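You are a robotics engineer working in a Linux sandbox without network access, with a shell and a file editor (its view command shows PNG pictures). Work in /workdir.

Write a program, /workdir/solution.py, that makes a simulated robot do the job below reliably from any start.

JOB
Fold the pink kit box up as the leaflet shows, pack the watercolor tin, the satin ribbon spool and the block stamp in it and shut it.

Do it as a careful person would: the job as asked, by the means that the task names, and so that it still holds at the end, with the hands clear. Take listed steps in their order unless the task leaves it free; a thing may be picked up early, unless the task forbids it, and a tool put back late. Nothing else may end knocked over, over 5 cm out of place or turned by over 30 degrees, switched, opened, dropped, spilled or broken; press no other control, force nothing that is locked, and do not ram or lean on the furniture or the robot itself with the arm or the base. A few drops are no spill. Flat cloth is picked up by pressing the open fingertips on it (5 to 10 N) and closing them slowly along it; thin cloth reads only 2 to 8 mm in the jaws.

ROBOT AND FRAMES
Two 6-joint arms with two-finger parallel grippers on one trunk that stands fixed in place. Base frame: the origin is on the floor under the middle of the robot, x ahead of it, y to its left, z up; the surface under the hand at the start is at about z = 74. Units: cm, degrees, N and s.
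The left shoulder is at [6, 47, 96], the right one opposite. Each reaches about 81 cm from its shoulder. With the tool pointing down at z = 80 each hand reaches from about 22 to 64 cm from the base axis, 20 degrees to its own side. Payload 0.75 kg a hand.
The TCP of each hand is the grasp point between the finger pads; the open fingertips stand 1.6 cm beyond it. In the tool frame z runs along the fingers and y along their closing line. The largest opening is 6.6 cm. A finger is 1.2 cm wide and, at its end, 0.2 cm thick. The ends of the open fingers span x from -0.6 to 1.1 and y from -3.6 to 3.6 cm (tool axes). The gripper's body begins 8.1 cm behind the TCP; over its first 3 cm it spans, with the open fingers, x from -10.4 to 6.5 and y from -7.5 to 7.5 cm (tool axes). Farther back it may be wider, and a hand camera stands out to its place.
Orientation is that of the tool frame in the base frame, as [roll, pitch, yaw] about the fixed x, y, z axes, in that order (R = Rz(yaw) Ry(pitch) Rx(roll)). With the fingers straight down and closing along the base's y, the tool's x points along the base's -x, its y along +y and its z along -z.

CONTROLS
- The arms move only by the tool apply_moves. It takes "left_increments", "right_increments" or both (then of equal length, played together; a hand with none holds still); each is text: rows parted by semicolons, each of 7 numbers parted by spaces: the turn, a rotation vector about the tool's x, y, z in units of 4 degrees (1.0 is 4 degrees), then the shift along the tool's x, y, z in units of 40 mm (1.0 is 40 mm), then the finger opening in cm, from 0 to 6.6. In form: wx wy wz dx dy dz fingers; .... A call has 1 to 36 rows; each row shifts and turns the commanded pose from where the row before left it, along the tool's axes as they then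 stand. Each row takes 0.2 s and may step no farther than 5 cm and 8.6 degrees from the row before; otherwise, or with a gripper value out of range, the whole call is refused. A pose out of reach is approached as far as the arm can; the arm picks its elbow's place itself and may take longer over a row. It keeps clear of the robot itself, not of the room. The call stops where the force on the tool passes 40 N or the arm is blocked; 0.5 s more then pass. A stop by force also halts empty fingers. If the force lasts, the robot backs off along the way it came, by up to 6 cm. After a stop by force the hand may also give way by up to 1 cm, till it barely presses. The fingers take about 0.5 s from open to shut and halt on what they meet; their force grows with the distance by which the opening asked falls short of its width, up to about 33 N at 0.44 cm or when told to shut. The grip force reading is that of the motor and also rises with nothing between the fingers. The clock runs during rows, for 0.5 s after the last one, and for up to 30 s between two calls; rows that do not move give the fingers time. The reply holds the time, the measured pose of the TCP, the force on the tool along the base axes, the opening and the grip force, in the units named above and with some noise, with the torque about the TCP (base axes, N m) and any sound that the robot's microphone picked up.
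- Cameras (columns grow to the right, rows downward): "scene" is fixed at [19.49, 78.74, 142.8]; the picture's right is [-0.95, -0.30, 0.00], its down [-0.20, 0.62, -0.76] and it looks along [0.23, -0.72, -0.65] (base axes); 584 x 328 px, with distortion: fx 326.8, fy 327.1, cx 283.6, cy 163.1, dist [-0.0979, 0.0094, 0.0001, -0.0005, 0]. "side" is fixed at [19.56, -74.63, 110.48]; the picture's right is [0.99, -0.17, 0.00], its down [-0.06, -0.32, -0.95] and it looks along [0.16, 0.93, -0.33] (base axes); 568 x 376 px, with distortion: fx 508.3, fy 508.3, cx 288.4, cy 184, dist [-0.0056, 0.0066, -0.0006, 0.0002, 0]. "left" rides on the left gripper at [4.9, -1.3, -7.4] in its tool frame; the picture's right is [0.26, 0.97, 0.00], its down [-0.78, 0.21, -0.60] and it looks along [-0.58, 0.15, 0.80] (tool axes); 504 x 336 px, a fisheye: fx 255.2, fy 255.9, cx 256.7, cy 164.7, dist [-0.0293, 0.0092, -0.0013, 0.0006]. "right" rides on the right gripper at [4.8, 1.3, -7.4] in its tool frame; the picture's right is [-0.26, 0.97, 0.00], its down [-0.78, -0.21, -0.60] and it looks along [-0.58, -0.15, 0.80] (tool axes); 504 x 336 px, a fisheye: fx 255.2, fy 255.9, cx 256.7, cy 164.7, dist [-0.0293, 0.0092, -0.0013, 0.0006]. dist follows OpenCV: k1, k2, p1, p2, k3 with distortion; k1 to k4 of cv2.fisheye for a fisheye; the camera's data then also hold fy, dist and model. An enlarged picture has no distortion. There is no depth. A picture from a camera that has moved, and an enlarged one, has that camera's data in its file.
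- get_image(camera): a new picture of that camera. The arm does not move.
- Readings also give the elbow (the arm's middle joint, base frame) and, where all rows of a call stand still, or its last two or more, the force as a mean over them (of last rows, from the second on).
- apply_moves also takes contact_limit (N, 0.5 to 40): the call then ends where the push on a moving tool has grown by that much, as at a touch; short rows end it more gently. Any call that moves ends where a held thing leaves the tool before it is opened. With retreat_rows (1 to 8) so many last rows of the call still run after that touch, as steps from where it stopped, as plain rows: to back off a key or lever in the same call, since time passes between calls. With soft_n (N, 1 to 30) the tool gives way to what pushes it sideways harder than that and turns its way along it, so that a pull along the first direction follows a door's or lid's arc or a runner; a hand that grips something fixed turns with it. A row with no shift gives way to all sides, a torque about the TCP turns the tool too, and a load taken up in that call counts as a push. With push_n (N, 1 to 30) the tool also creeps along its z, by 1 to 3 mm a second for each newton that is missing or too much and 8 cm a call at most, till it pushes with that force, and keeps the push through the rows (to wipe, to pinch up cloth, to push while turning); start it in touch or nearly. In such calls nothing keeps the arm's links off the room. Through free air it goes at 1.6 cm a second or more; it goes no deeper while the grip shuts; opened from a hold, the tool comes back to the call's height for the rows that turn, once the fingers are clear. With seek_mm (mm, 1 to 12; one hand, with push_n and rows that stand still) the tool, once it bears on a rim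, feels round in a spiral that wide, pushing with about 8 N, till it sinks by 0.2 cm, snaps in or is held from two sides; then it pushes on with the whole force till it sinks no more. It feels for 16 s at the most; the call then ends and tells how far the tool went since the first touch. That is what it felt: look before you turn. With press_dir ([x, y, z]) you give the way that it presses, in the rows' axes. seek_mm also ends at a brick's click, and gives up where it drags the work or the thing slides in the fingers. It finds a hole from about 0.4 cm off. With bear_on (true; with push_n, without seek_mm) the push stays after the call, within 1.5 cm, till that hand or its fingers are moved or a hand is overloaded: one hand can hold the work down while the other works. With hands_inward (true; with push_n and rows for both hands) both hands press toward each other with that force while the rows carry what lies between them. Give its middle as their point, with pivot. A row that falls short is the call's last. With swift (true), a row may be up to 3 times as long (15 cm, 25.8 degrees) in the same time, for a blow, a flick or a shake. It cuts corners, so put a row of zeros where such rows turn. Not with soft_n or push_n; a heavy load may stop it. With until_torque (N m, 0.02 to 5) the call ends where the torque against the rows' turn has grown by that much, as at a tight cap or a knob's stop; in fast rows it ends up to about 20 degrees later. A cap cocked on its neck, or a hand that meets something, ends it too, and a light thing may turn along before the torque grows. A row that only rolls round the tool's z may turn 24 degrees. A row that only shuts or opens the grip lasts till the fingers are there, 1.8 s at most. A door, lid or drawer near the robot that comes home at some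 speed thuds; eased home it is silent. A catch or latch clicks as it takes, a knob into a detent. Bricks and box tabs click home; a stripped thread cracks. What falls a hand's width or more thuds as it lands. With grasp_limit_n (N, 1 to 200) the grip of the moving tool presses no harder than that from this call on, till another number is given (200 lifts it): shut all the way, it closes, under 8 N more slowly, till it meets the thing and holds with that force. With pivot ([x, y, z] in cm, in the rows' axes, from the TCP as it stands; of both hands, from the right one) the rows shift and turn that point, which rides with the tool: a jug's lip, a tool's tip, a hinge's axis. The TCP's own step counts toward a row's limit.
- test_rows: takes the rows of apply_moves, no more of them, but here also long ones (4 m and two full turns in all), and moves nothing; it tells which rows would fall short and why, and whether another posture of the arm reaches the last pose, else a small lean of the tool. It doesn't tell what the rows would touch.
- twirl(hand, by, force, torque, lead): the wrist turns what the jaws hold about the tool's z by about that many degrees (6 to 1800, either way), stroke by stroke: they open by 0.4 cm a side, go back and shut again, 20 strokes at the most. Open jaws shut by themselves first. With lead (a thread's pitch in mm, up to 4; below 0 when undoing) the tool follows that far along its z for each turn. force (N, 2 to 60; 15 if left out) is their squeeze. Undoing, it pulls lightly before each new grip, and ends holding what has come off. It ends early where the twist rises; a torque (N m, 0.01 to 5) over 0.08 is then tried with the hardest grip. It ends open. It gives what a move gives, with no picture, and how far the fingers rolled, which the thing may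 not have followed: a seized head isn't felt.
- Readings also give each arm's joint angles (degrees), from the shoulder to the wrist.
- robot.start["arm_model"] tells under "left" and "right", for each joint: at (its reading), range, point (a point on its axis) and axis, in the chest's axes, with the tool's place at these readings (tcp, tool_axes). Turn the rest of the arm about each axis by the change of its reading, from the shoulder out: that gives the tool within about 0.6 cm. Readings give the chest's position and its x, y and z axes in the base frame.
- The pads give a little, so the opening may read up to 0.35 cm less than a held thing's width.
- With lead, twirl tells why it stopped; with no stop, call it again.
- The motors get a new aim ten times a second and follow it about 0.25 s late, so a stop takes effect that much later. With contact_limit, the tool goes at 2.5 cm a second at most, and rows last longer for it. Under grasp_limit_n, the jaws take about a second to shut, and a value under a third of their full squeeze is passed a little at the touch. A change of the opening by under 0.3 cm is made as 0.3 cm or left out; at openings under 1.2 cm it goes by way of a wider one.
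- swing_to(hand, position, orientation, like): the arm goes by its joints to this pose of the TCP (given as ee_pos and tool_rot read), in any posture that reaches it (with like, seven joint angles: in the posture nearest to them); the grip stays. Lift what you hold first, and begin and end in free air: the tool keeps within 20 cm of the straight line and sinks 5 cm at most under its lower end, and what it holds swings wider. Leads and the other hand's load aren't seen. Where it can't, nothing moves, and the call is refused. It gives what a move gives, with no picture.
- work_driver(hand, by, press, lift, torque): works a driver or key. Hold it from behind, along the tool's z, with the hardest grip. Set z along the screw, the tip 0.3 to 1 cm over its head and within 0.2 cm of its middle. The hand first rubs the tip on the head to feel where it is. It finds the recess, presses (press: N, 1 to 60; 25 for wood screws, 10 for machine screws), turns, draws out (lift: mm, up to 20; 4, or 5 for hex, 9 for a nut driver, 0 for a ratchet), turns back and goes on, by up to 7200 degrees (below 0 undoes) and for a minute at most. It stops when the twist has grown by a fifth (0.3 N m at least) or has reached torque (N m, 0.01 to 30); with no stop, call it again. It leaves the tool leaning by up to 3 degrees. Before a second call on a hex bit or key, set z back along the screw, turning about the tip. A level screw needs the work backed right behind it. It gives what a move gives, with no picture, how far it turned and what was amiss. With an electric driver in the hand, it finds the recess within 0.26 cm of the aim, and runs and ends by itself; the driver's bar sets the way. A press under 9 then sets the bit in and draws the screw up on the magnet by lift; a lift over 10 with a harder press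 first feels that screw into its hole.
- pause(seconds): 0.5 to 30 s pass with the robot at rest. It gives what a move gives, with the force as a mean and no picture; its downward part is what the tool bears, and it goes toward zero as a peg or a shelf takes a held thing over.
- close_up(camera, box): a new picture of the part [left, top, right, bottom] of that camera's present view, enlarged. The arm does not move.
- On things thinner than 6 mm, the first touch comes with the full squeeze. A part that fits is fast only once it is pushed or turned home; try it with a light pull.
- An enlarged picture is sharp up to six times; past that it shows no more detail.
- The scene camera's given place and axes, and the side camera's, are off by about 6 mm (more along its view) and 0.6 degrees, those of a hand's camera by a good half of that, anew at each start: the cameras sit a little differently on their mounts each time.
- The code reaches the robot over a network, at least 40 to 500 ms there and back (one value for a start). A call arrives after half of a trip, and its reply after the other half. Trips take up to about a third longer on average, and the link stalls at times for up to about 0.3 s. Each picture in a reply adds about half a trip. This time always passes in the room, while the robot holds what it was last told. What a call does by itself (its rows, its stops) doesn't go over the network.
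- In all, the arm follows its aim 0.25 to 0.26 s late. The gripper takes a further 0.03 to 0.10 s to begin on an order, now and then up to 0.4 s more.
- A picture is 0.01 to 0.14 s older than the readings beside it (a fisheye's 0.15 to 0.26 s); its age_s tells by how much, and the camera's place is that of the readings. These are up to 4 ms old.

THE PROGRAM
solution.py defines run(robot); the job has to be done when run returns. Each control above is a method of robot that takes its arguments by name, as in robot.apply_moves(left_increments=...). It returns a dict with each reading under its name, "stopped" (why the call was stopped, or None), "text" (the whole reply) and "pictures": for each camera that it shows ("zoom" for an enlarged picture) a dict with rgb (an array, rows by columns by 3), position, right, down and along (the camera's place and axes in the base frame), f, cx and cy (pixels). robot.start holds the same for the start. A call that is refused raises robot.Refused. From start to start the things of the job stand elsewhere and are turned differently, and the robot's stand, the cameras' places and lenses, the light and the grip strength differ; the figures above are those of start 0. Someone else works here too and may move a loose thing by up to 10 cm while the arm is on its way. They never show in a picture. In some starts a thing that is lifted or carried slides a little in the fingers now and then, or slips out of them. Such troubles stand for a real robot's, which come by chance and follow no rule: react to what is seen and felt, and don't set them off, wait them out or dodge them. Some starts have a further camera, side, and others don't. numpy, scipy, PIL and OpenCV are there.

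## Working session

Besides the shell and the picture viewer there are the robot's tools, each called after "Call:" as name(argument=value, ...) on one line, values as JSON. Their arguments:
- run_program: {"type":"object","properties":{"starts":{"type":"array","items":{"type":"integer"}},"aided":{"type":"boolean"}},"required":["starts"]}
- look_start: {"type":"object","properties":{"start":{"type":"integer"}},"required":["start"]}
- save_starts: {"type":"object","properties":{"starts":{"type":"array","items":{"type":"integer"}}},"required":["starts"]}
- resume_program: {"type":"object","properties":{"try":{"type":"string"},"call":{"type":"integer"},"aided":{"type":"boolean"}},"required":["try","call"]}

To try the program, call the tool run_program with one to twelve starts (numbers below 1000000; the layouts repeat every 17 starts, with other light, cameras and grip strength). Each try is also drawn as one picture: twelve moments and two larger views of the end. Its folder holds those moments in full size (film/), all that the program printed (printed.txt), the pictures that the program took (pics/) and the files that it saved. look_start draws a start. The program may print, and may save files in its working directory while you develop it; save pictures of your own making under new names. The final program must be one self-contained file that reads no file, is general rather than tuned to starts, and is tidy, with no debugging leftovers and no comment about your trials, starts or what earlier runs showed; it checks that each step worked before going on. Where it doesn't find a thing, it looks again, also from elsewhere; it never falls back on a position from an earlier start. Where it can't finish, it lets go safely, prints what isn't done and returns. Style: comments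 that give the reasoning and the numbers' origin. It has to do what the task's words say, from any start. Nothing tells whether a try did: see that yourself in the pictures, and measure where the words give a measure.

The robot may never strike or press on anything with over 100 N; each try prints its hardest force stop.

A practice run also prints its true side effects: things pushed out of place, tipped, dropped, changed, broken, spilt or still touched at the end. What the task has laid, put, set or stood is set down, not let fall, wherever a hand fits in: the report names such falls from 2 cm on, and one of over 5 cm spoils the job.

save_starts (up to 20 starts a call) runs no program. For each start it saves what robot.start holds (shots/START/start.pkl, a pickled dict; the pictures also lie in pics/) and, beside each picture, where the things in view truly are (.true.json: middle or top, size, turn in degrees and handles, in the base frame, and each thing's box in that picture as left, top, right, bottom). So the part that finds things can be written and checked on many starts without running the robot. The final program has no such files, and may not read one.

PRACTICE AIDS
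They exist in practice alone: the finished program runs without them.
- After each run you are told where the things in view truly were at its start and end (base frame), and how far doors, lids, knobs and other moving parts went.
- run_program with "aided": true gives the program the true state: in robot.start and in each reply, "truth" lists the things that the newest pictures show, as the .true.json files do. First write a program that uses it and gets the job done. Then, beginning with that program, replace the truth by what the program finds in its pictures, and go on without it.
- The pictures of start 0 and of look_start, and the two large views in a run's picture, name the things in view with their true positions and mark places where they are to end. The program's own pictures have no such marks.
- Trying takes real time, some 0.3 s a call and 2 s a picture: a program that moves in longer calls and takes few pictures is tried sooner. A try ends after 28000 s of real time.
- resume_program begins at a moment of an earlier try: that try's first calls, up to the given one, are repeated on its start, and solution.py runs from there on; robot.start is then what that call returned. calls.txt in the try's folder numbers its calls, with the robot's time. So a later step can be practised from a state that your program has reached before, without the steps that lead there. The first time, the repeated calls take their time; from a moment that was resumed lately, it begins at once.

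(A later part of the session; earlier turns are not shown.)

Call:
run_program(starts=[1,3,6,7,10,11,14,15], aided=true)

```text
start 1: the program ran to its end; ended at 1089 s after 512 calls; force stops 0; side effects: none; picture: runs/071_start1/film.png
truly, at the start (base frame, cm): pink kit box middle [37.3, 11.4, 74.1], turned -25.0 degrees; watercolor tin middle [34.4, -20.7, 74.8], turned 73.0 degrees; pink kit box inside top [37.4, 11.6, 74.3], turned -25.0 degrees; satin ribbon spool middle [57.6, -26.6, 74.8], turned 1.0 degrees; block stamp middle [44.9, -19.6, 74.8], turned 173.0 degrees; pink kit box inner wall middle [29.9, -4.7, 74.1], turned to -0.0 degrees (shut 90.0, open 0.0); pink kit box right front ear middle [43.7, -2.8, 74.1], turned to -0.0 degrees (shut 90.0, open 0.0); pink kit box wall top middle [31.3, -1.6, 74.1], turned to -0.0 degrees (shut 90.0, open 0.0); pink kit box front wall middle [32.8, 1.6, 74.1], turned to -0.0 degrees (shut 90.0, open 0.0); pink kit box left side middle [26.6, 16.4, 74.1], turned to -0.0 degrees (shut 90.0, open 0.0); pink kit box left front ear middle [22.3, 7.0, 74.1], turned to -0.0 degrees (shut 90.0, open 0.0); pink kit box back wall middle [41.8, 21.3, 74.1], turned to -0.0 degrees (shut 90.0, open 0.0); pink kit box right side middle [48.0, 6.5, 74.1], turned to -0.0 degrees (shut 90.0, open 0.0); pink kit box left back ear middle [30.9, 25.7, 74.1], turned to 0.0 degrees (shut 90.0, open 0.0); pink kit box right back ear middle [52.3, 15.8, 74.1], turned to 0.0 degrees (shut 90.0, open 0.0); pink kit box lid middle [46.1, 30.6, 74.1], turned to -0.0 degrees (shut 90.0, open 0.0)
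truly, at the end (base frame, cm): pink kit box middle [39.1, -3.6, 74.1], turned 1.0 degrees; watercolor tin middle [36.6, -3.4, 75.1], turned 91.0 degrees; pink kit box inside top [39.1, -3.5, 74.3], turned 1.0 degrees; satin ribbon spool middle [42.0, -0.1, 75.1], turned 71.0 degrees; block stamp middle [42.2, -5.9, 75.1], turned -89.0 degrees; pink kit box wall top middle [39.2, -11.0, 80.5], turned to 82.4 degrees (shut 90.0, open 0.0); pink kit box left front ear middle [33.6, -11.1, 77.2], turned to 89.6 degrees (shut 90.0, open 0.0); pink kit box front wall middle [39.2, -11.3, 77.3], turned to 89.6 degrees (shut 90.0, open 0.0); pink kit box inner wall middle [39.2, -10.6, 77.4], turned to 96.9 degrees (shut 90.0, open 0.0); pink kit box lid flap middle [39.2, -10.2, 77.4], turned to 86.7 degrees (shut 90.0, open 0.0); pink kit box lid middle [39.1, -2.9, 80.3], turned to 93.2 degrees (shut 90.0, open 0.0); pink kit box left lid wing middle [31.0, -3.4, 77.9], turned to 92.5 degrees (shut 90.0, open 0.0); pink kit box left side middle [30.5, -3.8, 77.3], turned to 91.2 degrees (shut 90.0, open 0.0); pink kit box right lid wing middle [47.2, -3.1, 77.9], turned to 91.5 degrees (shut 90.0, open 0.0); pink kit box right side middle [47.7, -3.5, 77.3], turned to 90.3 degrees (shut 90.0, open 0.0); pink kit box left back ear middle [33.3, 3.6, 77.2], turned to 89.5 degrees (shut 90.0, open 0.0)
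truly, parts that move: pink kit box inner wall turns from 90 (shut) to 0 (open) degrees: -0 at the start, -0 to 109.9 on the way, 96.9 at the end; pink kit box right front ear turns from 90 (shut) to 0 (open) degrees: -0 at the start, -76.1 to 152.8 on the way, 89.6 at the end; pink kit box wall top turns from 90 (shut) to 0 (open) degrees: -0 at the start, -0.1 to 97.1 on the way, 82.4 at the end; pink kit box front wall turns from 90 (shut) to 0 (open) degrees: -0 at the start, -0.1 to 90.4 on the way, 89.6 at the end; pink kit box left side turns from 90 (shut) to 0 (open) degrees: -0 at the start, -0 to 159.1 on the way, 91.2 at the end; pink kit box left front ear turns from 90 (shut) to 0 (open) degrees: -0 at the start, -71.7 to 155.6 on the way, 89.6 at the end; pink kit box back wall turns from 90 (shut) to 0 (open) degrees: -0 at the start, -1.9 to 90.4 on the way, 88.1 at the end; pink kit box right side turns from 90 (shut) to 0 (open) degrees: -0 at the start, -0 to 160.5 on the way, 90.3 at the end

start 3: the program ran to its end; ended at 812 s after 388 calls; force stops 0; side effects: none; picture: runs/071_start3/film.png
truly, at the start (base frame, cm): pink kit box middle [39.8, 20.7, 74.1], turned -6.0 degrees; watercolor tin middle [38.8, -8.5, 74.8], turned 122.0 degrees; pink kit box inside top [39.8, 20.9, 74.3], turned -6.0 degrees; satin ribbon spool middle [57.6, -9.4, 74.8], turned -13.0 degrees; block stamp middle [33.0, -29.0, 74.8], turned 132.0 degrees; pink kit box inner wall middle [38.0, 3.1, 74.1], turned to -0.0 degrees (shut 90.0, open 0.0); pink kit box left front ear middle [27.0, 11.8, 74.1], turned to -0.0 degrees (shut 90.0, open 0.0); pink kit box front wall middle [38.7, 10.0, 74.1], turned to -0.0 degrees (shut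 90.0, open 0.0); pink kit box wall top middle [38.3, 6.5, 74.1], turned to -0.0 degrees (shut 90.0, open 0.0); pink kit box left side middle [28.1, 22.0, 74.1], turned to -0.0 degrees (shut 90.0, open 0.0); pink kit box right front ear middle [50.5, 9.3, 74.1], turned to -0.0 degrees (shut 90.0, open 0.0); pink kit box left back ear middle [29.2, 32.2, 74.1], turned to 0.0 degrees (shut 90.0, open 0.0); pink kit box right side middle [51.6, 19.5, 74.1], turned to -0.0 degrees (shut 90.0, open 0.0); pink kit box back wall middle [41.0, 31.5, 74.1], turned to -0.0 degrees (shut 90.0, open 0.0); pink kit box right back ear middle [52.6, 29.7, 74.1], turned to 0.0 degrees (shut 90.0, open 0.0); pink kit box lid middle [42.1, 41.7, 74.1], turned to 0.0 degrees (shut 90.0, open 0.0)
truly, at the end (base frame, cm): pink kit box middle [38.8, -3.9, 74.1], turned 0.0 degrees; watercolor tin middle [36.0, -3.6, 75.1], turned 90.0 degrees; pink kit box inside top [38.8, -3.8, 74.3], turned 0.0 degrees; satin ribbon spool middle [41.7, 0.0, 75.1], turned 56.0 degrees; block stamp middle [41.9, -6.7, 75.1], turned -90.0 degrees; pink kit box wall top middle [38.9, -11.3, 80.5], turned to 82.6 degrees (shut 90.0, open 0.0); pink kit box left front ear middle [33.2, -11.3, 77.3], turned to 89.6 degrees (shut 90.0, open 0.0); pink kit box front wall middle [38.9, -11.6, 77.3], turned to 89.6 degrees (shut 90.0, open 0.0); pink kit box inner wall middle [38.9, -10.9, 77.4], turned to 96.7 degrees (shut 90.0, open 0.0); pink kit box lid flap middle [38.9, -10.5, 77.7], turned to 87.7 degrees (shut 90.0, open 0.0); pink kit box right front ear middle [44.5, -11.2, 77.2], turned to 89.6 degrees (shut 90.0, open 0.0); pink kit box lid middle [38.8, -3.2, 80.4], turned to 92.2 degrees (shut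 90.0, open 0.0); pink kit box left lid wing middle [30.8, -3.6, 78.0], turned to 94.1 degrees (shut 90.0, open 0.0); pink kit box left side middle [30.2, -4.0, 77.3], turned to 90.7 degrees (shut 90.0, open 0.0); pink kit box right lid wing middle [47.0, -3.5, 78.0], turned to 90.4 degrees (shut 90.0, open 0.0); pink kit box right side middle [47.4, -3.9, 77.3], turned to 91.1 degrees (shut 90.0, open 0.0)
truly, parts that move: pink kit box inner wall turns from 90 (shut) to 0 (open) degrees: -0 at the start, -0 to 110.2 on the way, 96.7 at the end; pink kit box left front ear turns from 90 (shut) to 0 (open) degrees: -0 at the start, -71.5 to 151.7 on the way, 89.6 at the end; pink kit box front wall turns from 90 (shut) to 0 (open) degrees: -0 at the start, -0.1 to 90.5 on the way, 89.6 at the end; pink kit box wall top turns from 90 (shut) to 0 (open) degrees: -0 at the start, -0 to 97.1 on the way, 82.6 at the end; pink kit box left side turns from 90 (shut) to 0 (open) degrees: -0 at the start, -0 to 159.1 on the way, 90.7 at the end; pink kit box right front ear turns from 90 (shut) to 0 (open) degrees: -0 at the start, -76.8 to 152.3 on the way, 89.6 at the end; pink kit box left back ear turns from 90 (shut) to 0 (open) degrees: 0 at the start, -71.5 to 152.3 on the way, 89.5 at the end; pink kit box right side turns from 90 (shut) to 0 (open) degrees: -0 at the start, -0 to 160.7 on the way, 91.1 at the end

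start 6: the program ran to its end; ended at 1283 s after 521 calls; force stops 0; side effects: none; picture: runs/071_start6/film.png
truly, at the start (base frame, cm): pink kit box middle [44.5, 13.3, 74.1], turned 38.0 degrees; watercolor tin middle [35.5, -18.0, 74.8], turned 17.0 degrees; pink kit box inside top [44.4, 13.4, 74.3], turned 38.0 degrees; satin ribbon spool middle [49.9, -14.1, 74.8], turned -163.0 degrees; block stamp middle [47.7, -23.1, 74.8], turned 162.0 degrees; pink kit box left side middle [35.2, 6.0, 74.1], turned to -0.0 degrees (shut 90.0, open 0.0); pink kit box left back ear middle [28.9, 14.1, 74.1], turned to 0.0 degrees (shut 90.0, open 0.0); pink kit box left front ear middle [41.5, -2.1, 74.1], turned to -0.0 degrees (shut 90.0, open 0.0); pink kit box back wall middle [37.8, 21.8, 74.1], turned to -0.0 degrees (shut 90.0, open 0.0); pink kit box front wall middle [51.1, 4.8, 74.1], turned to -0.0 degrees (shut 90.0, open 0.0); pink kit box wall top middle [53.3, 2.0, 74.1], turned to -0.0 degrees (shut 90.0, open 0.0); pink kit box left lid wing middle [22.9, 23.7, 74.1], turned to 0.0 degrees (shut 90.0, open 0.0); pink kit box inner wall middle [55.4, -0.7, 74.1], turned to -0.0 degrees (shut 90.0, open 0.0); pink kit box lid middle [31.5, 29.9, 74.1], turned to -0.0 degrees (shut 90.0, open 0.0); pink kit box right side middle [53.8, 20.6, 74.1], turned to -0.0 degrees (shut 90.0, open 0.0); pink kit box right back ear middle [47.5, 28.6, 74.1], turned to 0.0 degrees (shut 90.0, open 0.0)
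truly, at the end (base frame, cm): pink kit box middle [38.6, -4.0, 74.1], turned 0.0 degrees; watercolor tin middle [36.0, -3.6, 75.1], turned 90.0 degrees; pink kit box inside top [38.6, -3.8, 74.3], turned 0.0 degrees; satin ribbon spool middle [41.2, -0.4, 75.1], turned 78.0 degrees; block stamp middle [41.7, -6.6, 75.1], turned -90.0 degrees; pink kit box wall top middle [38.7, -11.3, 80.5], turned to 85.0 degrees (shut 90.0, open 0.0); pink kit box front wall middle [38.7, -11.6, 77.3], turned to 89.6 degrees (shut 90.0, open 0.0); pink kit box inner wall middle [38.7, -10.9, 77.4], turned to 94.3 degrees (shut 90.0, open 0.0); pink kit box lid flap middle [38.7, -10.5, 77.7], turned to 87.6 degrees (shut 90.0, open 0.0); pink kit box right front ear middle [44.3, -11.3, 77.3], turned to 89.6 degrees (shut 90.0, open 0.0); pink kit box lid middle [38.6, -3.2, 80.4], turned to 92.3 degrees (shut 90.0, open 0.0); pink kit box left lid wing middle [30.6, -3.6, 78.0], turned to 93.6 degrees (shut 90.0, open 0.0); pink kit box left side middle [30.0, -4.0, 77.3], turned to 90.5 degrees (shut 90.0, open 0.0); pink kit box right lid wing middle [46.9, -3.6, 78.0], turned to 88.9 degrees (shut 90.0, open 0.0); pink kit box right side middle [47.3, -3.9, 77.3], turned to 90.3 degrees (shut 90.0, open 0.0); pink kit box left back ear middle [32.9, 3.4, 77.3], turned to 89.5 degrees (shut 90.0, open 0.0)
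truly, parts that move: pink kit box left side turns from 90 (shut) to 0 (open) degrees: -0 at the start, -0.1 to 160.4 on the way, 90.5 at the end; pink kit box left back ear turns from 90 (shut) to 0 (open) degrees: 0 at the start, -73.2 to 151.2 on the way, 89.5 at the end; pink kit box left front ear turns from 90 (shut) to 0 (open) degrees: -0 at the start, -75.8 to 154.6 on the way, 89.6 at the end; pink kit box back wall turns from 90 (shut) to 0 (open) degrees: -0 at the start, -1.9 to 90.4 on the way, 88 at the end; pink kit box front wall turns from 90 (shut) to 0 (open) degrees: -0 at the start, -0 to 90.4 on the way, 89.6 at the end; pink kit box wall top turns from 90 (shut) to 0 (open) degrees: -0 at the start, -0 to 97.8 on the way, 85 at the end; pink kit box left lid wing turns from 90 (shut) to 0 (open) degrees: 0 at the start, 0 to 160.6 on the way, 93.6 at the end; pink kit box inner wall turns from 90 (shut) to 0 (open) degrees: -0 at the start, -0 to 110.6 on the way, 94.3 at the end

start 7: the program ran to its end; ended at 1034 s after 439 calls; force stops 0; side effects: none; picture: runs/071_start7/film.png
truly, at the start (base frame, cm): pink kit box middle [41.5, 5.9, 74.1], turned 18.0 degrees; watercolor tin middle [62.1, -23.8, 74.8], turned 171.0 degrees; pink kit box inside top [41.4, 6.0, 74.3], turned 18.0 degrees; satin ribbon spool middle [41.2, -23.2, 74.8], turned 93.0 degrees; block stamp middle [38.3, -32.3, 74.8], turned -90.0 degrees; pink kit box left side middle [30.2, 2.2, 74.1], turned to -0.0 degrees (shut 90.0, open 0.0); pink kit box left back ear middle [27.1, 12.0, 74.1], turned to 0.0 degrees (shut 90.0, open 0.0); pink kit box left front ear middle [33.4, -7.5, 74.1], turned to -0.0 degrees (shut 90.0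, open 0.0); pink kit box back wall middle [38.1, 16.2, 74.1], turned to -0.0 degrees (shut 90.0, open 0.0); pink kit box front wall middle [44.8, -4.4, 74.1], turned to -0.0 degrees (shut 90.0, open 0.0); pink kit box wall top middle [45.9, -7.7, 74.1], turned to -0.0 degrees (shut 90.0, open 0.0); pink kit box left lid wing middle [24.8, 23.0, 74.1], turned to 0.0 degrees (shut 90.0, open 0.0); pink kit box inner wall middle [47.0, -11.0, 74.1], turned to -0.0 degrees (shut 90.0, open 0.0); pink kit box lid middle [34.9, 26.0, 74.1], turned to 0.0 degrees (shut 90.0, open 0.0); pink kit box right side middle [52.7, 9.5, 74.1], turned to -0.0 degrees (shut 90.0, open 0.0); pink kit box right back ear middle [49.5, 19.3, 74.1], turned to 0.0 degrees (shut 90.0, open 0.0)
truly, at the end (base frame, cm): pink kit box middle [39.6, -3.6, 74.1], turned 2.0 degrees; watercolor tin middle [37.2, -3.5, 75.1], turned -88.0 degrees; satin ribbon spool middle [42.4, -0.1, 75.1], turned 163.0 degrees; block stamp middle [42.9, -6.3, 75.1], turned -88.0 degrees; pink kit box wall top middle [39.8, -10.9, 80.5], turned to 86.2 degrees (shut 90.0, open 0.0); pink kit box front wall middle [39.8, -11.2, 77.3], turned to 89.6 degrees (shut 90.0, open 0.0); pink kit box inner wall middle [39.8, -10.5, 77.4], turned to 93.1 degrees (shut 90.0, open 0.0); pink kit box lid flap middle [39.8, -10.1, 77.6], turned to 87.2 degrees (shut 90.0, open 0.0); pink kit box lid middle [39.6, -2.9, 80.4], turned to 92.7 degrees (shut 90.0, open 0.0); pink kit box left lid wing middle [31.4, -3.4, 78.0], turned to 90.8 degrees (shut 90.0, open 0.0); pink kit box left side middle [31.0, -3.8, 77.3], turned to 91.1 degrees (shut 90.0, open 0.0); pink kit box right lid wing middle [47.7, -3.0, 78.0], turned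 to 92.9 degrees (shut 90.0, open 0.0); pink kit box right side middle [48.2, -3.3, 77.3], turned to 90.6 degrees (shut 90.0, open 0.0); pink kit box left back ear middle [33.8, 3.6, 77.2], turned to 89.5 degrees (shut 90.0, open 0.0); pink kit box back wall middle [39.4, 4.2, 77.3], turned to 88.0 degrees (shut 90.0, open 0.0); pink kit box right back ear middle [45.1, 3.9, 77.3], turned to 89.5 degrees (shut 90.0, open 0.0)
truly, parts that move: pink kit box left side turns from 90 (shut) to 0 (open) degrees: -0 at the start, -0 to 159.5 on the way, 91.1 at the end; pink kit box left back ear turns from 90 (shut) to 0 (open) degrees: 0 at the start, -72.8 to 153.6 on the way, 89.5 at the end; pink kit box left front ear turns from 90 (shut) to 0 (open) degrees: -0 at the start, -72.9 to 152.5 on the way, 89.6 at the end; pink kit box back wall turns from 90 (shut) to 0 (open) degrees: -0 at the start, -1.9 to 90.4 on the way, 88 at the end; pink kit box front wall turns from 90 (shut) to 0 (open) degrees: -0 at the start, -0.1 to 90.4 on the way, 89.6 at the end; pink kit box wall top turns from 90 (shut) to 0 (open) degrees: -0 at the start, -0 to 97.2 on the way, 86.2 at the end; pink kit box left lid wing turns from 90 (shut) to 0 (open) degrees: 0 at the start, 0 to 154.7 on the way, 90.8 at the end; pink kit box inner wall turns from 90 (shut) to 0 (open) degrees: -0 at the start, -0 to 109.6 on the way, 93.1 at the end

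start 10: the program ran to its end; ended at 935 s after 434 calls; force stops 0; side effects: none; picture: runs/071_start10/film.png
truly, at the start (base frame, cm): pink kit box middle [41.7, 11.7, 74.1], turned -2.0 degrees; watercolor tin middle [53.8, -24.9, 74.8], turned -170.0 degrees; pink kit box inside top [41.7, 11.9, 74.3], turned -2.0 degrees; satin ribbon spool middle [57.9, -10.7, 74.8], turned 66.0 degrees; block stamp middle [38.1, -21.1, 74.8], turned -156.0 degrees; pink kit box left side middle [29.9, 12.1, 74.1], turned to -0.0 degrees (shut 90.0, open 0.0); pink kit box left front ear middle [29.6, 1.8, 74.1], turned to -0.0 degrees (shut 90.0, open 0.0); pink kit box front wall middle [41.4, 0.9, 74.1], turned to -0.0 degrees (shut 90.0, open 0.0); pink kit box wall top middle [41.3, -2.6, 74.1], turned to -0.0 degrees (shut 90.0, open 0.0); pink kit box left back ear middle [30.2, 22.3, 74.1], turned to 0.0 degrees (shut 90.0, open 0.0); pink kit box back wall middle [42.0, 22.6, 74.1], turned to -0.0 degrees (shut 90.0, open 0.0); pink kit box inner wall middle [41.2, -6.0, 74.1], turned to -0.0 degrees (shut 90.0, open 0.0); pink kit box right side middle [53.5, 11.4, 74.1], turned to -0.0 degrees (shut 90.0, open 0.0); pink kit box right front ear middle [53.2, 1.1, 74.1], turned to -0.0 degrees (shut 90.0, open 0.0); pink kit box right back ear middle [53.8, 21.7, 74.1], turned to 0.0 degrees (shut 90.0, open 0.0); pink kit box left lid wing middle [31.7, 33.5, 74.1], turned to 0.0 degrees (shut 90.0, open 0.0)
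truly, at the end (base frame, cm): pink kit box middle [38.9, -4.3, 74.1], turned 0.0 degrees; watercolor tin middle [36.3, -4.2, 75.1], turned -90.0 degrees; pink kit box inside top [38.9, -4.1, 74.3], turned 0.0 degrees; satin ribbon spool middle [41.8, -0.9, 75.1], turned 136.0 degrees; block stamp middle [41.9, -7.0, 75.1], turned -91.0 degrees; pink kit box wall top middle [39.0, -11.6, 80.5], turned to 87.5 degrees (shut 90.0, open 0.0); pink kit box left front ear middle [33.3, -11.6, 77.3], turned to 89.6 degrees (shut 90.0, open 0.0); pink kit box front wall middle [39.0, -12.0, 77.3], turned to 89.6 degrees (shut 90.0, open 0.0); pink kit box lid flap middle [39.0, -10.8, 77.8], turned to 88.0 degrees (shut 90.0, open 0.0); pink kit box inner wall middle [39.0, -11.2, 77.4], turned to 91.9 degrees (shut 90.0, open 0.0); pink kit box right front ear middle [44.7, -11.6, 77.3], turned to 89.6 degrees (shut 90.0, open 0.0); pink kit box lid middle [38.9, -3.6, 80.5], turned to 91.9 degrees (shut 90.0, open 0.0); pink kit box left lid wing middle [30.9, -4.0, 78.1], turned to 93.5 degrees (shut 90.0, open 0.0); pink kit box left side middle [30.3, -4.3, 77.3], turned to 90.1 degrees (shut 90.0, open 0.0); pink kit box right lid wing middle [47.1, -3.9, 78.1], turned to 90.4 degrees (shut 90.0, open 0.0); pink kit box right side middle [47.6, -4.2, 77.3], turned to 90.3 degrees (shut 90.0, open 0.0)
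truly, parts that move: pink kit box left side turns from 90 (shut) to 0 (open) degrees: -0 at the start, -0 to 160 on the way, 90.1 at the end; pink kit box left front ear turns from 90 (shut) to 0 (open) degrees: -0 at the start, -74.5 to 153.9 on the way, 89.6 at the end; pink kit box front wall turns from 90 (shut) to 0 (open) degrees: -0 at the start, -0.1 to 90.4 on the way, 89.6 at the end; pink kit box wall top turns from 90 (shut) to 0 (open) degrees: -0 at the start, -0 to 97.1 on the way, 87.5 at the end; pink kit box left back ear turns from 90 (shut) to 0 (open) degrees: 0 at the start, -74.4 to 149.5 on the way, 89.5 at the end; pink kit box back wall turns from 90 (shut) to 0 (open) degrees: -0 at the start, -1.9 to 90.4 on the way, 88 at the end; pink kit box inner wall turns from 90 (shut) to 0 (open) degrees: -0 at the start, -0 to 109.7 on the way, 91.9 at the end; pink kit box right side turns from 90 (shut) to 0 (open) degrees: -0 at the start, -0 to 160.5 on the way, 90.3 at the end

start 11: the program ran to its end; ended at 801 s after 388 calls; force stops 2, the hardest at 40 N; side effects: none; picture: runs/071_start11/film.png
truly, at the start (base frame, cm): pink kit box middle [42.3, 11.1, 74.1], turned -6.0 degrees; watercolor tin middle [38.5, -15.5, 74.8], turned 76.0 degrees; pink kit box inside top [42.3, 11.3, 74.3], turned -6.0 degrees; satin ribbon spool middle [64.0, -24.2, 74.8], turned -63.0 degrees; block stamp middle [53.9, -21.3, 74.8], turned 105.0 degrees; pink kit box left side middle [30.5, 12.3, 74.1], turned to -0.0 degrees (shut 90.0, open 0.0); pink kit box left front ear middle [29.5, 2.1, 74.1], turned to -0.0 degrees (shut 90.0, open 0.0); pink kit box left back ear middle [31.6, 22.5, 74.1], turned to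 0.0 degrees (shut 90.0, open 0.0); pink kit box front wall middle [41.2, 0.3, 74.1], turned to -0.0 degrees (shut 90.0, open 0.0); pink kit box back wall middle [43.4, 21.9, 74.1], turned to -0.0 degrees (shut 90.0, open 0.0); pink kit box inner wall middle [40.5, -6.6, 74.1], turned to -0.0 degrees (shut 90.0, open 0.0); pink kit box wall top middle [40.8, -3.1, 74.1], turned to -0.0 degrees (shut 90.0, open 0.0); pink kit box right side middle [54.0, 9.9, 74.1], turned to -0.0 degrees (shut 90.0, open 0.0); pink kit box left lid wing middle [33.9, 33.5, 74.1], turned to 0.0 degrees (shut 90.0, open 0.0); pink kit box lid middle [44.4, 32.1, 74.1], turned to 0.0 degrees (shut 90.0, open 0.0); pink kit box right front ear middle [53.0, -0.3, 74.1], turned to -0.0 degrees (shut 90.0, open 0.0)
truly, at the end (base frame, cm): pink kit box middle [40.4, 4.6, 74.1], turned 2.0 degrees; watercolor tin middle [44.1, -29.8, 74.8], turned 0.0 degrees; pink kit box inside top [40.4, 4.8, 74.3], turned 2.0 degrees; satin ribbon spool middle [64.0, -24.2, 74.8], turned -63.0 degrees; block stamp middle [53.1, -25.4, 74.8], turned 121.0 degrees; pink kit box left lid wing middle [29.1, 25.7, 74.2], turned to 0.0 degrees (shut 90.0, open 0.0); pink kit box lid middle [39.7, 25.7, 74.2], turned to -0.0 degrees (shut 90.0, open 0.0); pink kit box lid flap middle [39.3, 35.5, 74.2], turned to 0.0 degrees (shut 90.0, open 0.0); pink kit box left back ear middle [29.5, 13.7, 77.3], turned to -41.6 degrees (shut 90.0, open 0.0); pink kit box inner wall middle [40.9, -7.5, 79.0], turned to 60.9 degrees (shut 90.0, open 0.0); pink kit box wall top middle [40.9, -9.3, 76.2], turned to 50.6 degrees (shut 90.0, open 0.0); pink kit box back wall middle [40.1, 15.4, 74.2], turned to 0.0 degrees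 (shut 90.0, open 0.0); pink kit box left front ear middle [35.0, -3.1, 77.3], turned to 86.2 degrees (shut 90.0, open 0.0); pink kit box front wall middle [40.8, -6.1, 75.0], turned to 16.0 degrees (shut 90.0, open 0.0); pink kit box right lid wing middle [50.2, 26.4, 74.2], turned to 0.2 degrees (shut 90.0, open 0.0); pink kit box right back ear middle [50.7, 14.5, 77.3], turned to -42.7 degrees (shut 90.0, open 0.0)
truly, parts that move: pink kit box left side turns from 90 (shut) to 0 (open) degrees: -0 at the start, -2.6 to 160.1 on the way, 89.9 at the end; pink kit box left front ear turns from 90 (shut) to 0 (open) degrees: -0 at the start, -74.9 to 150.8 on the way, 86.2 at the end; pink kit box left back ear turns from 90 (shut) to 0 (open) degrees: 0 at the start, -74.9 to 0.3 on the way, -41.6 at the end; pink kit box front wall turns from 90 (shut) to 0 (open) degrees: -0 at the start, -0.1 to 90.5 on the way, 16 at the end; pink kit box back wall turns from 90 (shut) to 0 (open) degrees: -0 at the start, -0.1 to 1.7 on the way, 0 at the end; pink kit box inner wall turns from 90 (shut) to 0 (open) degrees: -0 at the start, -0 to 109.8 on the way, 60.9 at the end; pink kit box wall top turns from 90 (shut) to 0 (open) degrees: -0 at the start, -0 to 96.8 on the way, 50.6 at the end; pink kit box right side turns from 90 (shut) to 0 (open) degrees: -0 at the start, -0 to 160.8 on the way, 90.5 at the end

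start 14: the program ran to its end; ended at 847 s after 388 calls; force stops 1, the hardest at 40 N; side effects: none; picture: runs/071_start14/film.png
truly, at the start (base frame, cm): pink kit box middle [45.7, 19.5, 74.1], turned 28.0 degrees; watercolor tin middle [50.4, -6.1, 74.8], turned 8.0 degrees; pink kit box inside top [45.6, 19.7, 74.3], turned 28.0 degrees; satin ribbon spool middle [57.2, -21.7, 74.8], turned 5.0 degrees; block stamp middle [42.4, -22.1, 74.8], turned -166.0 degrees; pink kit box left front ear middle [40.2, 4.9, 74.1], turned to -0.0 degrees (shut 90.0, open 0.0); pink kit box left side middle [35.3, 13.9, 74.1], turned to -0.0 degrees (shut 90.0, open 0.0); pink kit box left back ear middle [30.4, 22.9, 74.1], turned to 0.0 degrees (shut 90.0, open 0.0); pink kit box inner wall middle [54.1, 3.9, 74.1], turned to -0.0 degrees (shut 90.0, open 0.0); pink kit box wall top middle [52.5, 6.9, 74.1], turned to -0.0 degrees (shut 90.0, open 0.0); pink kit box front wall middle [50.8, 10.0, 74.1], turned to -0.0 degrees (shut 90.0, open 0.0); pink kit box left lid wing middle [26.1, 33.4, 74.1], turned to 0.0 degrees (shut 90.0, open 0.0); pink kit box back wall middle [40.5, 29.0, 74.1], turned to -0.0 degrees (shut 90.0, open 0.0); pink kit box lid middle [35.6, 38.1, 74.1], turned to -0.0 degrees (shut 90.0, open 0.0)
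truly, at the end (base frame, cm): pink kit box middle [41.8, 5.3, 74.2], turned 6.0 degrees; watercolor tin middle [49.9, -32.2, 74.8], turned 30.0 degrees; pink kit box inside top [41.8, 5.5, 74.3], turned 6.0 degrees; satin ribbon spool middle [57.2, -21.7, 74.8], turned 5.0 degrees; block stamp middle [39.4, -27.4, 74.8], turned -167.0 degrees; pink kit box left lid wing middle [29.1, 25.6, 74.2], turned to 0.1 degrees (shut 90.0, open 0.0); pink kit box lid middle [39.6, 26.3, 74.1], turned to -0.0 degrees (shut 90.0, open 0.0); pink kit box lid flap middle [38.6, 36.1, 74.2], turned to 0.0 degrees (shut 90.0, open 0.0); pink kit box left back ear middle [30.4, 13.8, 77.3], turned to -39.7 degrees (shut 90.0, open 0.0); pink kit box inner wall middle [43.1, -7.0, 79.1], turned to 36.9 degrees (shut 90.0, open 0.0); pink kit box back wall middle [40.7, 16.1, 74.2], turned to -0.0 degrees (shut 90.0, open 0.0); pink kit box wall top middle [43.3, -8.4, 76.1], turned to 67.7 degrees (shut 90.0, open 0.0); pink kit box right lid wing middle [50.1, 27.8, 74.2], turned to 0.1 degrees (shut 90.0, open 0.0); pink kit box left front ear middle [36.9, -2.6, 77.3], turned to 90.0 degrees (shut 90.0, open 0.0); pink kit box right back ear middle [51.4, 15.9, 77.3], turned to -42.1 degrees (shut 90.0, open 0.0); pink kit box front wall middle [42.9, -5.4, 74.9], turned to 14.3 degrees (shut 90.0, open 0.0)
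truly, parts that move: pink kit box left front ear turns from 90 (shut) to 0 (open) degrees: -0 at the start, -71.7 to 152.5 on the way, 90 at the end; pink kit box left side turns from 90 (shut) to 0 (open) degrees: -0 at the start, -0 to 159.1 on the way, 90 at the end; pink kit box left back ear turns from 90 (shut) to 0 (open) degrees: 0 at the start, -71.6 to 0 on the way, -39.7 at the end; pink kit box inner wall turns from 90 (shut) to 0 (open) degrees: -0 at the start, -0 to 65.1 on the way, 36.9 at the end; pink kit box wall top turns from 90 (shut) to 0 (open) degrees: -0 at the start, -0 to 112.2 on the way, 67.7 at the end; pink kit box front wall turns from 90 (shut) to 0 (open) degrees: -0 at the start, -0.1 to 90.4 on the way, 14.3 at the end; pink kit box left lid wing turns from 90 (shut) to 0 (open) degrees: 0 at the start, 0 to 0.1 on the way, 0.1 at the end; pink kit box back wall turns from 90 (shut) to 0 (open) degrees: -0 at the start, -0 to 0.1 on the way, -0 at the end

start 15: the program ran to its end; ended at 816 s after 397 calls; force stops 0; side effects: none; picture: runs/071_start15/film.png
truly, at the start (base frame, cm): pink kit box middle [46.7, 5.1, 74.1], turned -16.0 degrees; watercolor tin middle [39.5, -32.2, 74.8], turned -132.0 degrees; pink kit box inside top [46.7, 5.3, 74.3], turned -16.0 degrees; satin ribbon spool middle [33.2, -20.2, 74.8], turned 98.0 degrees; block stamp middle [57.4, -24.3, 74.8], turned 31.0 degrees; pink kit box left side middle [35.3, 8.4, 74.1], turned to -0.0 degrees (shut 90.0, open 0.0); pink kit box left front ear middle [32.5, -1.4, 74.1], turned to -0.0 degrees (shut 90.0, open 0.0); pink kit box left back ear middle [38.2, 18.3, 74.1], turned to 0.0 degrees (shut 90.0, open 0.0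); pink kit box front wall middle [43.6, -5.3, 74.1], turned to -0.0 degrees (shut 90.0, open 0.0); pink kit box wall top middle [42.7, -8.6, 74.1], turned to -0.0 degrees (shut 90.0, open 0.0); pink kit box back wall middle [49.7, 15.5, 74.1], turned to -0.0 degrees (shut 90.0, open 0.0); pink kit box inner wall middle [41.7, -11.9, 74.1], turned to -0.0 degrees (shut 90.0, open 0.0); pink kit box right side middle [58.0, 1.8, 74.1], turned to -0.0 degrees (shut 90.0, open 0.0); pink kit box right front ear middle [55.1, -8.0, 74.1], turned to -0.0 degrees (shut 90.0, open 0.0); pink kit box left lid wing middle [42.5, 28.7, 74.1], turned to 0.0 degrees (shut 90.0, open 0.0); pink kit box lid middle [52.6, 25.4, 74.1], turned to 0.0 degrees (shut 90.0, open 0.0)
truly, at the end (base frame, cm): pink kit box middle [41.5, 4.6, 74.2], turned 2.0 degrees; watercolor tin middle [39.5, -32.2, 74.8], turned -132.0 degrees; pink kit box inside top [41.4, 4.8, 74.3], turned 2.0 degrees; satin ribbon spool middle [47.9, -23.9, 74.8], turned 68.0 degrees; block stamp middle [57.4, -24.3, 74.8], turned 31.0 degrees; pink kit box left lid wing middle [30.1, 25.7, 74.2], turned to 0.0 degrees (shut 90.0, open 0.0); pink kit box lid middle [40.7, 25.7, 74.2], turned to -0.1 degrees (shut 90.0, open 0.0); pink kit box lid flap middle [40.4, 35.5, 74.2], turned to 0.0 degrees (shut 90.0, open 0.0); pink kit box left back ear middle [30.2, 13.8, 77.1], turned to -40.3 degrees (shut 90.0, open 0.0); pink kit box inner wall middle [41.9, -7.8, 79.1], turned to 62.0 degrees (shut 90.0, open 0.0); pink kit box wall top middle [41.9, -9.3, 76.2], turned to 44.6 degrees (shut 90.0, open 0.0); pink kit box back wall middle [41.1, 15.4, 74.2], turned to 0.1 degrees (shut 90.0, open 0.0); pink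 kit box left front ear middle [35.6, -2.6, 77.6], turned to 97.0 degrees (shut 90.0, open 0.0); pink kit box right lid wing middle [51.3, 26.4, 74.2], turned to 0.1 degrees (shut 90.0, open 0.0); pink kit box front wall middle [41.8, -6.1, 75.0], turned to 16.2 degrees (shut 90.0, open 0.0); pink kit box right back ear middle [51.8, 14.7, 77.1], turned to -35.8 degrees (shut 90.0, open 0.0)
truly, parts that move: pink kit box left side turns from 90 (shut) to 0 (open) degrees: -0 at the start, -0 to 160 on the way, 83.5 at the end; pink kit box left front ear turns from 90 (shut) to 0 (open) degrees: -0 at the start, -74.6 to 172 on the way, 97 at the end; pink kit box left back ear turns from 90 (shut) to 0 (open) degrees: 0 at the start, -74.5 to 0 on the way, -40.3 at the end; pink kit box front wall turns from 90 (shut) to 0 (open) degrees: -0 at the start, -0.1 to 90.4 on the way, 16.2 at the end; pink kit box wall top turns from 90 (shut) to 0 (open) degrees: -0 at the start, -0 to 93.5 on the way, 44.6 at the end; pink kit box back wall turns from 90 (shut) to 0 (open) degrees: -0 at the start, -0 to 0.1 on the way, 0.1 at the end; pink kit box inner wall turns from 90 (shut) to 0 (open) degrees: -0 at the start, -0 to 111 on the way, 62 at the end; pink kit box right side turns from 90 (shut) to 0 (open) degrees: -0 at the start, -0 to 160.6 on the way, 84.1 at the end
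```

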